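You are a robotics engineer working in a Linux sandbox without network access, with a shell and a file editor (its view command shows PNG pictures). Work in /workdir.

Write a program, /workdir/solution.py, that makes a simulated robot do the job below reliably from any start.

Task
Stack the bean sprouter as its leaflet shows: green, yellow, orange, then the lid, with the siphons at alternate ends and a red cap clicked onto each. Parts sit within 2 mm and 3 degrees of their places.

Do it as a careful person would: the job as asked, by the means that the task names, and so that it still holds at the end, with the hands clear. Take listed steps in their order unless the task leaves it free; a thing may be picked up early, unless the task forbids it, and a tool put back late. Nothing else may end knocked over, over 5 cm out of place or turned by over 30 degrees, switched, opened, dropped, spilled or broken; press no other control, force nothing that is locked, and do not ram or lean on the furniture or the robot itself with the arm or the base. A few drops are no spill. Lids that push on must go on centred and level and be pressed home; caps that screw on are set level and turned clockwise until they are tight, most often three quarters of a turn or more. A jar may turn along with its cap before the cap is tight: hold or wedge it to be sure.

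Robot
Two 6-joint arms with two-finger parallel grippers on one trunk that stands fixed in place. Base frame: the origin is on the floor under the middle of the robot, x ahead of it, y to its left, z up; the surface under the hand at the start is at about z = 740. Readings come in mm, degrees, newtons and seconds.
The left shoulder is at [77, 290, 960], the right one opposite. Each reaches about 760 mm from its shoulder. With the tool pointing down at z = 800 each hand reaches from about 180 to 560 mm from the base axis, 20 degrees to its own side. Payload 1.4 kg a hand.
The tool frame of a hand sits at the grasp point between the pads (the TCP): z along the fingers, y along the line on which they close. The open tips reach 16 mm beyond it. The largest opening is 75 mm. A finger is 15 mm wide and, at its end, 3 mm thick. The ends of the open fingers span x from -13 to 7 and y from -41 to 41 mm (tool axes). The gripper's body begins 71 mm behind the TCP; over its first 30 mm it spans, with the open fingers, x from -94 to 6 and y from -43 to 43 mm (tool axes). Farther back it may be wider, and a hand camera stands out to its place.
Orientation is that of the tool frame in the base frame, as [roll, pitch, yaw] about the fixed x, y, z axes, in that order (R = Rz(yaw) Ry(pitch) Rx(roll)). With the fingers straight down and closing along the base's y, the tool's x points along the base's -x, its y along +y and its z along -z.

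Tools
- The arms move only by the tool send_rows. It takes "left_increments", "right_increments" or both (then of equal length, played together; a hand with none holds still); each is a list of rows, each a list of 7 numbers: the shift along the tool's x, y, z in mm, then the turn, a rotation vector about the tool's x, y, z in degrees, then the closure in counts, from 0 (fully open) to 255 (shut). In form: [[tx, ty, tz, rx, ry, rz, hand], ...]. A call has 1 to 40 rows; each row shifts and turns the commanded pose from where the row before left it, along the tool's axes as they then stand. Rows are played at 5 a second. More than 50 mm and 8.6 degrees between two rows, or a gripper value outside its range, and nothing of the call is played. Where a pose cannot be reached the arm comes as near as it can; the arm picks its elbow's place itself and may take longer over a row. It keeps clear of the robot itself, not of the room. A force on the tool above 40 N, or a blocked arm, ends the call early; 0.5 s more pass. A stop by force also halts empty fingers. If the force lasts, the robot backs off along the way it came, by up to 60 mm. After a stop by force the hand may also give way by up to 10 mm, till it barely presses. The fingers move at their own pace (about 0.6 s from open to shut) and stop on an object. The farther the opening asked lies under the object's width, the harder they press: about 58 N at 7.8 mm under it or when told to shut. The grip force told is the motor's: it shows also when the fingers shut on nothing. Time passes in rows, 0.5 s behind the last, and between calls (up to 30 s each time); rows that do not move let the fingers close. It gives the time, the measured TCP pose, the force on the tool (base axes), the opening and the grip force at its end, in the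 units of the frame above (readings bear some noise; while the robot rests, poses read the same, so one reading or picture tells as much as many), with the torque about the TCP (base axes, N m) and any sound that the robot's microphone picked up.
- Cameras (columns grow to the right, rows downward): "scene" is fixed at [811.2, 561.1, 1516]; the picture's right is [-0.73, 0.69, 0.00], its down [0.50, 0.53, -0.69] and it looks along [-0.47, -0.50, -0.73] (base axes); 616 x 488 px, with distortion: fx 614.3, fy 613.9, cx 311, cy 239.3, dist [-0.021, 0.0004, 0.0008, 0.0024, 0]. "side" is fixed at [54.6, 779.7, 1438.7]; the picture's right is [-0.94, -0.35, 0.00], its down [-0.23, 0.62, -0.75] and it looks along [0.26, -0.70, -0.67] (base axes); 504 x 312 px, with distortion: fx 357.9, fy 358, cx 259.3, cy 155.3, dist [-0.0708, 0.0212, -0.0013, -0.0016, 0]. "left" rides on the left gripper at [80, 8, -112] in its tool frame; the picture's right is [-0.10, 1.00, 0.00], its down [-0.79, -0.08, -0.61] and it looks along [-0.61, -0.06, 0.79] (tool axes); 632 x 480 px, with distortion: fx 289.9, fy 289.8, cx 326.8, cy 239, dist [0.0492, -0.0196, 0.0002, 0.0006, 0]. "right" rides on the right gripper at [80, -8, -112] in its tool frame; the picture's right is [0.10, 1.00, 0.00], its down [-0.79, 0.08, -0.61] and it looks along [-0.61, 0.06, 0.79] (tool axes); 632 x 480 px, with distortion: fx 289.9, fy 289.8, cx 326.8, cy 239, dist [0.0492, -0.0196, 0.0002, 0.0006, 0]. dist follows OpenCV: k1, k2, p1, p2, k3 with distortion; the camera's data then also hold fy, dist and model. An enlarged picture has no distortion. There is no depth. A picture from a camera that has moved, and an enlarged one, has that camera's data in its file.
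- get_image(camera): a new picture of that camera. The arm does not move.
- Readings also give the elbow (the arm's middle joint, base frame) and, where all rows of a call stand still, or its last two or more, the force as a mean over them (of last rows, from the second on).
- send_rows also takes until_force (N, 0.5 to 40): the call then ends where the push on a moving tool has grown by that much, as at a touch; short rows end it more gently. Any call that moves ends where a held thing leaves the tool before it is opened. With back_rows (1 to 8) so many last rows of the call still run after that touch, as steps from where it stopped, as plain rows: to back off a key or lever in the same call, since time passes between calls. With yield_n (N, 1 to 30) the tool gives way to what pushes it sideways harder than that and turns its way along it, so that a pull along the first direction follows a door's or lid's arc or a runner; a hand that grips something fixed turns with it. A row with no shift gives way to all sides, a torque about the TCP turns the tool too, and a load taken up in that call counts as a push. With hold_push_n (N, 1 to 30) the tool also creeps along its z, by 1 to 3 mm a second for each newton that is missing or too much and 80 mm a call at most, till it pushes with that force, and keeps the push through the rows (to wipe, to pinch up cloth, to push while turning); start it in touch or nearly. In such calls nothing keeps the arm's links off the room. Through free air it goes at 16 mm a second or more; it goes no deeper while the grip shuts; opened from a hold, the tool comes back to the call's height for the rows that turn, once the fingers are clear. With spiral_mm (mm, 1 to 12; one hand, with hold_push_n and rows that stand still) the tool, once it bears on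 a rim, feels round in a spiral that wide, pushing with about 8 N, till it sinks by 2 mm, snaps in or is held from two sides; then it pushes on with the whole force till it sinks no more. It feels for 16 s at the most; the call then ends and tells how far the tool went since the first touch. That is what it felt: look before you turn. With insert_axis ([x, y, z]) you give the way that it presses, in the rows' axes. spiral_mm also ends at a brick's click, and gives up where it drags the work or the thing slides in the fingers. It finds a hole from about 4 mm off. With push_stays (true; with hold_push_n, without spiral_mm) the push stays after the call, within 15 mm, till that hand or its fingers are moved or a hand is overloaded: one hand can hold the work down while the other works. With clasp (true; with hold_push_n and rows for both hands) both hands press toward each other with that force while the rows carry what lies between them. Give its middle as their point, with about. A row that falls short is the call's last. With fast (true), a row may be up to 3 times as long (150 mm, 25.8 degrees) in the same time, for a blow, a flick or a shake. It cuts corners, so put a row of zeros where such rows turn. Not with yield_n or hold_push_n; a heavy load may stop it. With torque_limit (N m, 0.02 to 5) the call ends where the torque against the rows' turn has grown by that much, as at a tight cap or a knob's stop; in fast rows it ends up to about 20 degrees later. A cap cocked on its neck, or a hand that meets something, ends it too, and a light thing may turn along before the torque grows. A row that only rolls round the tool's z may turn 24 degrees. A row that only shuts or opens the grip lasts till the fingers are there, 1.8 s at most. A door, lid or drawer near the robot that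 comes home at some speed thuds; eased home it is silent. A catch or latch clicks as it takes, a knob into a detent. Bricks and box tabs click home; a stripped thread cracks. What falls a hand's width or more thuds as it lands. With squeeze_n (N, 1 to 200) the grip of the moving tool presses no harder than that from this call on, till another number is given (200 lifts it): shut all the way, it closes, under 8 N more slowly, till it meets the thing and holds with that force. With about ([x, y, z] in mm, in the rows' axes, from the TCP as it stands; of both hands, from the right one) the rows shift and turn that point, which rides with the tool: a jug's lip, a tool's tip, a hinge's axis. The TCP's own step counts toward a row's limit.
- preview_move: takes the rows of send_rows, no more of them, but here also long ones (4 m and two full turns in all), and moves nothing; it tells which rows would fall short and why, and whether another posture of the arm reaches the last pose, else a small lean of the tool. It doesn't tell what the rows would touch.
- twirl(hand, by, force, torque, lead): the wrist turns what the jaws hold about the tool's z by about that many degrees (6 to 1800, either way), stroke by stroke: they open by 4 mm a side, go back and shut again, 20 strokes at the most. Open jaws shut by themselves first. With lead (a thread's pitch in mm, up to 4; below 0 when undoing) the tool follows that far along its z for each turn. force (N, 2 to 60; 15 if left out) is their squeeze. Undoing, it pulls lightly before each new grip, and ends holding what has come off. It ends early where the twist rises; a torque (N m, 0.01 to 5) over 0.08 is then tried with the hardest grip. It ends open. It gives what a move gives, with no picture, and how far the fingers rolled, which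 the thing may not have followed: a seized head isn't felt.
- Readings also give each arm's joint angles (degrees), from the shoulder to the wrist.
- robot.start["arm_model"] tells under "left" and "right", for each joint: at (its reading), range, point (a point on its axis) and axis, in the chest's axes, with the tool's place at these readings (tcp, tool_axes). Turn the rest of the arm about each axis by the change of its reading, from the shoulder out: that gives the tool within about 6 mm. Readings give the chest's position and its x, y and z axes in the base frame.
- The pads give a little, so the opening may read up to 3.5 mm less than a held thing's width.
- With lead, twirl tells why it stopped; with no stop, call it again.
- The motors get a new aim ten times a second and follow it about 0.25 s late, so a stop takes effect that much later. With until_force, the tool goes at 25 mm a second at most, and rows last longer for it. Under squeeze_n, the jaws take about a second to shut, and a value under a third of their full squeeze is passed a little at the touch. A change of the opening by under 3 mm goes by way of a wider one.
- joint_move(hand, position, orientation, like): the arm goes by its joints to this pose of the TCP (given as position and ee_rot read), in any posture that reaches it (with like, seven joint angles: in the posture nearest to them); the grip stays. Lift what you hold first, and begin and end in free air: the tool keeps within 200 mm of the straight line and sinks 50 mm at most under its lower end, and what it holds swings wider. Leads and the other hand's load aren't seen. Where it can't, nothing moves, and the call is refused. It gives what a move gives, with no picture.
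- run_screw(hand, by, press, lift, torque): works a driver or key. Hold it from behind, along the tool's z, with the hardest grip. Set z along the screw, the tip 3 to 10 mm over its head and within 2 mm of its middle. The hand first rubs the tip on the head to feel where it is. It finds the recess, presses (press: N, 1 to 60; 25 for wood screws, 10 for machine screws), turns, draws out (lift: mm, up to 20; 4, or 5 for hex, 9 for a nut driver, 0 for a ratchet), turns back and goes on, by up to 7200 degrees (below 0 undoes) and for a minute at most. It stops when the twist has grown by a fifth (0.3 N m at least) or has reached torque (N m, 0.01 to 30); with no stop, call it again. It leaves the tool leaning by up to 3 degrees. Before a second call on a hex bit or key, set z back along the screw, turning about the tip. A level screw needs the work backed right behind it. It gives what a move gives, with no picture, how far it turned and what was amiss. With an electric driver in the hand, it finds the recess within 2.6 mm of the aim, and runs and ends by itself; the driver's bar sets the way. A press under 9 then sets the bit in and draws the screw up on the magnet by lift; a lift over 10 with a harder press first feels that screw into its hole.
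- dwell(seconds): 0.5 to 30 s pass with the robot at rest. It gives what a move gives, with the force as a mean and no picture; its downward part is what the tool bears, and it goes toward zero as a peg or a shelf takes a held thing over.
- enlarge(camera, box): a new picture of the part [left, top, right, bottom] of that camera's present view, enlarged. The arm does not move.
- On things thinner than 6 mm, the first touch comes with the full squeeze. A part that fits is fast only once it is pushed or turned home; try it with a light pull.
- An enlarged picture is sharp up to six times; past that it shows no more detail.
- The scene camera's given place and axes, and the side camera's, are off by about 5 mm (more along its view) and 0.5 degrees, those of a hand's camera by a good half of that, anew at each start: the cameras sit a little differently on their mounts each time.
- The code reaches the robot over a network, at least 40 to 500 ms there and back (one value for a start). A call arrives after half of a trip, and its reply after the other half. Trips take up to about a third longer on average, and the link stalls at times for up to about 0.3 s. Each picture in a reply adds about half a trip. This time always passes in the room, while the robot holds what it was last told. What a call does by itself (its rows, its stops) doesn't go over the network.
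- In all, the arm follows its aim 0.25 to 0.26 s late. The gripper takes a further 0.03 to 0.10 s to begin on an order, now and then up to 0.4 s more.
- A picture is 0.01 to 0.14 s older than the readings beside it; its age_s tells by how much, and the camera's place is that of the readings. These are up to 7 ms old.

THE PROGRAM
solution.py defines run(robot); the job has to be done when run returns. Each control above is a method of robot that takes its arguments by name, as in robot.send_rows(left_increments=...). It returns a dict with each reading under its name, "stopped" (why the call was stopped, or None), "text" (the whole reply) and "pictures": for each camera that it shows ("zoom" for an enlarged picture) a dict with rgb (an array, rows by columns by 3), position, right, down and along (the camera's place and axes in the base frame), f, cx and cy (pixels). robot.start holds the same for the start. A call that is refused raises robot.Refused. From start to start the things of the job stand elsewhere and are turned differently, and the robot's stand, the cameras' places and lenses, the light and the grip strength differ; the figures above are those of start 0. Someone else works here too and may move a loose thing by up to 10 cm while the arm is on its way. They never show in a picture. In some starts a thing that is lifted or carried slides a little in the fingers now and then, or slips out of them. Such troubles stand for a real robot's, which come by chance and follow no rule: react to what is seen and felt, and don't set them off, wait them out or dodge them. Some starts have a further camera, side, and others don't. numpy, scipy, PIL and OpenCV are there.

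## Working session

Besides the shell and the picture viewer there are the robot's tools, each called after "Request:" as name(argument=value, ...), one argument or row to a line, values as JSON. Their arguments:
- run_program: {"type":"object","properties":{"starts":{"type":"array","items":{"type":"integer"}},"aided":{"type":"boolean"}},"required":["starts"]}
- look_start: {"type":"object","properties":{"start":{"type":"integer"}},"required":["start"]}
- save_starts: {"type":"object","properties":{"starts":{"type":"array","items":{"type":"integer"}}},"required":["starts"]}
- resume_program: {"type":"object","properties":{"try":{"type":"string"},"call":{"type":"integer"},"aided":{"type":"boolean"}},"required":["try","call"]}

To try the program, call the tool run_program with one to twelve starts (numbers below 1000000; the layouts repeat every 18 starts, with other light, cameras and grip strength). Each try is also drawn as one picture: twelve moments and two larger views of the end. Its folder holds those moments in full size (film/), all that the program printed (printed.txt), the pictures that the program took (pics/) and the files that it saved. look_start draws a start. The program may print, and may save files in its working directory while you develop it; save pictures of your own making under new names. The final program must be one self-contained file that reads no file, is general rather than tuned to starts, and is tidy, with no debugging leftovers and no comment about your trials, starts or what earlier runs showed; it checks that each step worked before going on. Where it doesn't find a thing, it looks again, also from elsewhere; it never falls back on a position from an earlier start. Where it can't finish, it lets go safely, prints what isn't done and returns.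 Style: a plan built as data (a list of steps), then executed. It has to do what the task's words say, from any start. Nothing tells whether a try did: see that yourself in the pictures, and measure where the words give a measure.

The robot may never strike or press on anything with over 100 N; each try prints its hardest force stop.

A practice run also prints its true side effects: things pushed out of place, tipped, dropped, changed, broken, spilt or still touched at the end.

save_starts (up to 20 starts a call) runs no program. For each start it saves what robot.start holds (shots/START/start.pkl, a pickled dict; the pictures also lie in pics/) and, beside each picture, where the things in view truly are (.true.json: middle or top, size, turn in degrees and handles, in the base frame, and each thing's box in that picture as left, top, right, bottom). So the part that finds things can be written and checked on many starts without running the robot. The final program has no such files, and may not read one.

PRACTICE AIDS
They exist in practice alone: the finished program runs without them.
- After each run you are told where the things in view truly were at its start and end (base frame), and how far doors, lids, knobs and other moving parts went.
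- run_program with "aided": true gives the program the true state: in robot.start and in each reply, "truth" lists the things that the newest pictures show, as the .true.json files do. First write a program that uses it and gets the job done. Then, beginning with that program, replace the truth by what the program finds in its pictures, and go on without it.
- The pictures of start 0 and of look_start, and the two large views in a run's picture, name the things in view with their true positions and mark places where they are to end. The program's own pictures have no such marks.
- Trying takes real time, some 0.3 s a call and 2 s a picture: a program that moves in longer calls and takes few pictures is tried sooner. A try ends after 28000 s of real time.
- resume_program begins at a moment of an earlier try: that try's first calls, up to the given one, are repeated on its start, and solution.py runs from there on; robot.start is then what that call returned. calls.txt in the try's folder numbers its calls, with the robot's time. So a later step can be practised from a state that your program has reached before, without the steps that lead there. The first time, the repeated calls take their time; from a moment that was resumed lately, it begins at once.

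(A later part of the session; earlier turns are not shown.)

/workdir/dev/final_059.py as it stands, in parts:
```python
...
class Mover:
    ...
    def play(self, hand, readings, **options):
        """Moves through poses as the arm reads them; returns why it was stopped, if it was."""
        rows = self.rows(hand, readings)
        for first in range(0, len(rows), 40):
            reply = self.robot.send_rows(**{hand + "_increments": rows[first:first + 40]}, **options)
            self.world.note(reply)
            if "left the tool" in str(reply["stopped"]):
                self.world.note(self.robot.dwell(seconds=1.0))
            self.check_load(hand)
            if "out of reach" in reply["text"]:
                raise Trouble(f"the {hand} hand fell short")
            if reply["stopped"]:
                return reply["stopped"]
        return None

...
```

Request:
resume_program(
  try="062_start205",
  call=689,
  aided=true,
)

```text
start 205: the program ran to its end; ended at 686 s after 3 calls; force stops 0; side effects: none; picture: runs/063_start205/film.png
truly, at the start (base frame, mm): sprouter drip dish middle [504.0, -66.0, 763.0], turned -14.0 degrees; green seed tray middle [375.0, 230.0, 762.0], turned -95.0 degrees; yellow seed tray middle [580.0, -237.0, 762.0], turned -9.0 degrees; orange seed tray middle [535.0, 211.0, 762.0], turned -88.0 degrees; sprouter lid middle [353.0, -317.0, 756.0], turned 91.0 degrees; siphon cap middle [336.0, 70.0, 750.0], turned -157.0 degrees; siphon cap middle [340.0, 24.0, 750.0], turned -123.0 degrees; siphon cap middle [358.0, -150.0, 750.0], turned 54.0 degrees; cone disc middle [364.0, -475.0, 771.0], turned -90.0 degrees; cone disc middle [454.0, -475.0, 771.0], turned -90.0 degrees; cone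 disc middle [364.0, -570.0, 771.0], turned -90.0 degrees; red sealing ring middle [554.0, -470.0, 761.0], turned -90.0 degrees; cone disc middle [454.0, -570.0, 771.0], turned -90.0 degrees; drying board middle [464.0, -570.0, 760.0], turned -90.0 degrees; drum hood middle [554.0, -570.0, 777.0], turned -90.0 degrees
truly, at the end (base frame, mm): sprouter drip dish middle [503.0, -65.0, 763.0], turned -14.0 degrees; green seed tray middle [504.0, -65.0, 800.0], turned 167.0 degrees; yellow seed tray middle [504.0, -66.0, 836.0], turned -13.0 degrees; orange seed tray middle [504.0, -65.0, 872.0], turned 167.0 degrees; sprouter lid middle [505.0, -66.0, 902.0], turned 167.0 degrees; siphon cap middle [463.0, -56.0, 873.0], turned 176.0 degrees; siphon cap middle [545.0, -76.0, 837.0], turned -136.0 degrees; siphon cap middle [463.0, -56.0, 801.0], turned 102.0 degrees; sprouter leaflet middle [777.0, 44.0, 873.0], turned -89.0 degrees
sprouter drip dish {}
green seed tray {}
yellow seed tray {}
orange seed tray {}
sprouter lid {}
```

```bash
cd /workdir && cat > solution.py <<'EOF'
def run(robot):
    seen = {}
    for camera in ("scene", "left", "right"):
        for thing in robot.get_image(camera=camera).get("truth") or []:
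            seen[str(thing.get("name"))] = thing
    for name, thing in seen.items():
        if "tray" in name or "dish" in name or "lid" in name:
            print(name, {k: v for k, v in thing.items() if k != "name" and "box" not in k and "size" not in k and "handle" not in k})
EOF
```

```text
(no output)
```

Request:
resume_program(
  try="062_start205",
  call=689,
  aided=true,
)

```text
start 205: the program ran to its end; ended at 686 s after 3 calls; force stops 0; side effects: none; picture: runs/064_start205/film.png
truly, at the start (base frame, mm): sprouter drip dish middle [504.0, -66.0, 763.0], turned -14.0 degrees; green seed tray middle [375.0, 230.0, 762.0], turned -95.0 degrees; yellow seed tray middle [580.0, -237.0, 762.0], turned -9.0 degrees; orange seed tray middle [535.0, 211.0, 762.0], turned -88.0 degrees; sprouter lid middle [353.0, -317.0, 756.0], turned 91.0 degrees; siphon cap middle [336.0, 70.0, 750.0], turned -157.0 degrees; siphon cap middle [340.0, 24.0, 750.0], turned -123.0 degrees; siphon cap middle [358.0, -150.0, 750.0], turned 54.0 degrees; cone disc middle [364.0, -475.0, 771.0], turned -90.0 degrees; cone disc middle [454.0, -475.0, 771.0], turned -90.0 degrees; cone disc middle [364.0, -570.0, 771.0], turned -90.0 degrees; red sealing ring middle [554.0, -470.0, 761.0], turned -90.0 degrees; cone disc middle [454.0, -570.0, 771.0], turned -90.0 degrees; drying board middle [464.0, -570.0, 760.0], turned -90.0 degrees; drum hood middle [554.0, -570.0, 777.0], turned -90.0 degrees
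truly, at the end (base frame, mm): sprouter drip dish middle [503.0, -65.0, 763.0], turned -14.0 degrees; green seed tray middle [504.0, -65.0, 800.0], turned 167.0 degrees; yellow seed tray middle [504.0, -66.0, 836.0], turned -13.0 degrees; orange seed tray middle [504.0, -65.0, 872.0], turned 167.0 degrees; sprouter lid middle [505.0, -66.0, 902.0], turned 167.0 degrees; sprouter leaflet middle [777.0, 44.0, 873.0], turned -89.0 degrees
sprouter drip dish {'centre': [503.0, -65.0, 763.0], 'yaw': -14.0, 'tilt': 0, 'foot_top_z': [740.0, 786.0]}
green seed tray {'centre': [504.0, -65.0, 800.0], 'yaw': 167.0, 'tilt': 0, 'foot_top_z': [778.0, 822.0]}
yellow seed tray {'centre': [504.0, -66.0, 836.0], 'yaw': -13.0, 'tilt': 0, 'foot_top_z': [814.0, 858.0]}
orange seed tray {'centre': [504.0, -65.0, 872.0], 'yaw': 167.0, 'tilt': 0, 'foot_top_z': [850.0, 894.0]}
sprouter lid {'centre': [505.0, -66.0, 902.0], 'yaw': 167.0, 'tilt': 0, 'foot_top_z': [886.0, 918.0]}
```

```bash
cd /workdir && cp dev/final_059.py solution.py && cmp solution.py runs/062_start214/solution.py && python3 -m py_compile solution.py && echo same-as-tried; grep -n -i "truth\|trial\|debug\|TODO\|np.load\|pickle\|imwrite\|\.save(" solution.py; grep -n "^import\|^from" solution.py; grep -n -A9 "^PLAN" solution.py; grep -n -B14 "met something on its way down" solution.py | cut -c1-130; grep -v "preview_move" runs/062_start205/calls.txt | awk '$2>138 && $2<300' | tr '\n' ';' | sed 's/ s / /g; s/send_rows/S/g; s/enlarge/E/g; s/get_image/G/g'
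```

```text
same-as-tried
10:import contextlib
11:import copy
12:import itertools
13:import math
14:from collections import namedtuple
16:import cv2
17:import numpy as np
18:from numpy.linalg import norm
19:from scipy import ndimage
20:from scipy.spatial.distance import cdist
21:from scipy.spatial.transform import Rotation
64:PLAN = [
65-    Step("green", "dish"),
66-    Step("cap", "green"),
67-    Step("yellow", "green"),
68-    Step("cap", "yellow"),
69-    Step("orange", "yellow"),
70-    Step("cap", "orange"),
71-    Step("lid", "orange"),
72-]
73-
1365-    def approach(self, hand, T, tolerance):
1366-        """Comes down to T with a run-up that moves every joint the same way each time, so that friction repeats."""
1367-        arm = self.world.arms[hand]
1368-        ways = np.sign(arm.inverse(shift(z=20) @ T) - arm.inverse(T) + (1, 0, 0, 0, 1, 1))
1369-        for repeat in range(5):
1370-            now, push = self.world.frame(hand), arm.push
1371-            aim = between(T, now, 0.35 if repeat else 0)
1372-            run_up = [arm.bent(shift(z=height) @ aim, ways * bias)
1373-                      for height, bias in ((15, 1.2), (15, 1.2), (12, 0.6), (9, 0), (6, 0), (3, 0), (0, 0))]
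1374-            self.follow(hand, straight(now, shift(z=max(T[2, 3] + 15 - now[2, 3], 0)) @ now, 7) + run_up)
1375-            rest = (self.world.frame(hand) - T)[:3, 3]
1376-            if rest[2] > 3 and arm.push > push + 9:
1377-                self.lowered += rest[2] + HOVER
1378-                self.retreat(hand)
1379:                raise Trouble(f"the {hand} hand met something on its way down")
130 140.5 S;131 140.6 E;132 140.8 E;135 147.1 S;137 151.3 S;138 151.4 E;139 151.6 E;140 151.8 E;141 151.9 E;142 155.5 S;143 158.1 S;144 160.6 S;145 160.7 E;146 160.8 E;147 161.0 E;148 161.1 E;149 164.5 S;150 167.1 S;151 169.5 S;152 171.9 S;153 174.3 S;154 174.4 E;155 174.5 E;156 174.7 E;157 174.8 E;158 179.6 S;159 179.7 E;160 179.8 E;161 180.0 E;162 180.1 E;163 184.2 S;164 187.1 S;165 189.7 S;166 192.3 S;167 194.7 S;174 197.5 S;176 202.3 S;178 208.4 S;179 208.5 G;180 210.2 S;181 212.5 S;182 213.5 S;183 214.4 S;184 216.3 S;185 216.4 G;186 217.1 E;187 217.5 G;188 218.3 G;190 224.9 S;193 232.5 S;194 232.6 E;195 233.9 S;196 234.0 E;197 236.0 S;198 236.8 S;199 236.8 E;200 238.1 S;201 238.2 E;202 240.8 S;203 240.9 E;204 241.1 E;207 247.8 S;208 247.9 E;209 248.1 E;210 248.3 E;211 248.4 E;212 252.9 S;213 255.3 S;214 255.5 E;215 255.6 E;216 255.8 E;217 255.9 E;218 259.3 S;219 261.9 S;220 262.0 E;221 262.3 E;222 262.4 E;223 262.6 E;224 264.9 S;225 265.0 E;226 265.1 E;227 265.3 E;228 265.4 E;229 267.6 S;230 269.5 S;231 269.6 E;232 269.7 E;233 269.9 E;234 270.0 E;235 270.8 E;236 271.0 E;237 271.1 E;238 271.3 E;239 271.8 G;240 272.5 G;241 273.1 G;242 273.6 E;243 273.8 E;244 273.9 E;245 274.1 E;248 281.6 S;250 288.3 S;251 288.4 E;252 289.8 S;253 289.9 E;254 291.6 S;255 291.7 E;256 292.8 S;257 293.0 E;258 295.6 S;259 295.6 E;260 295.9 E;
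```

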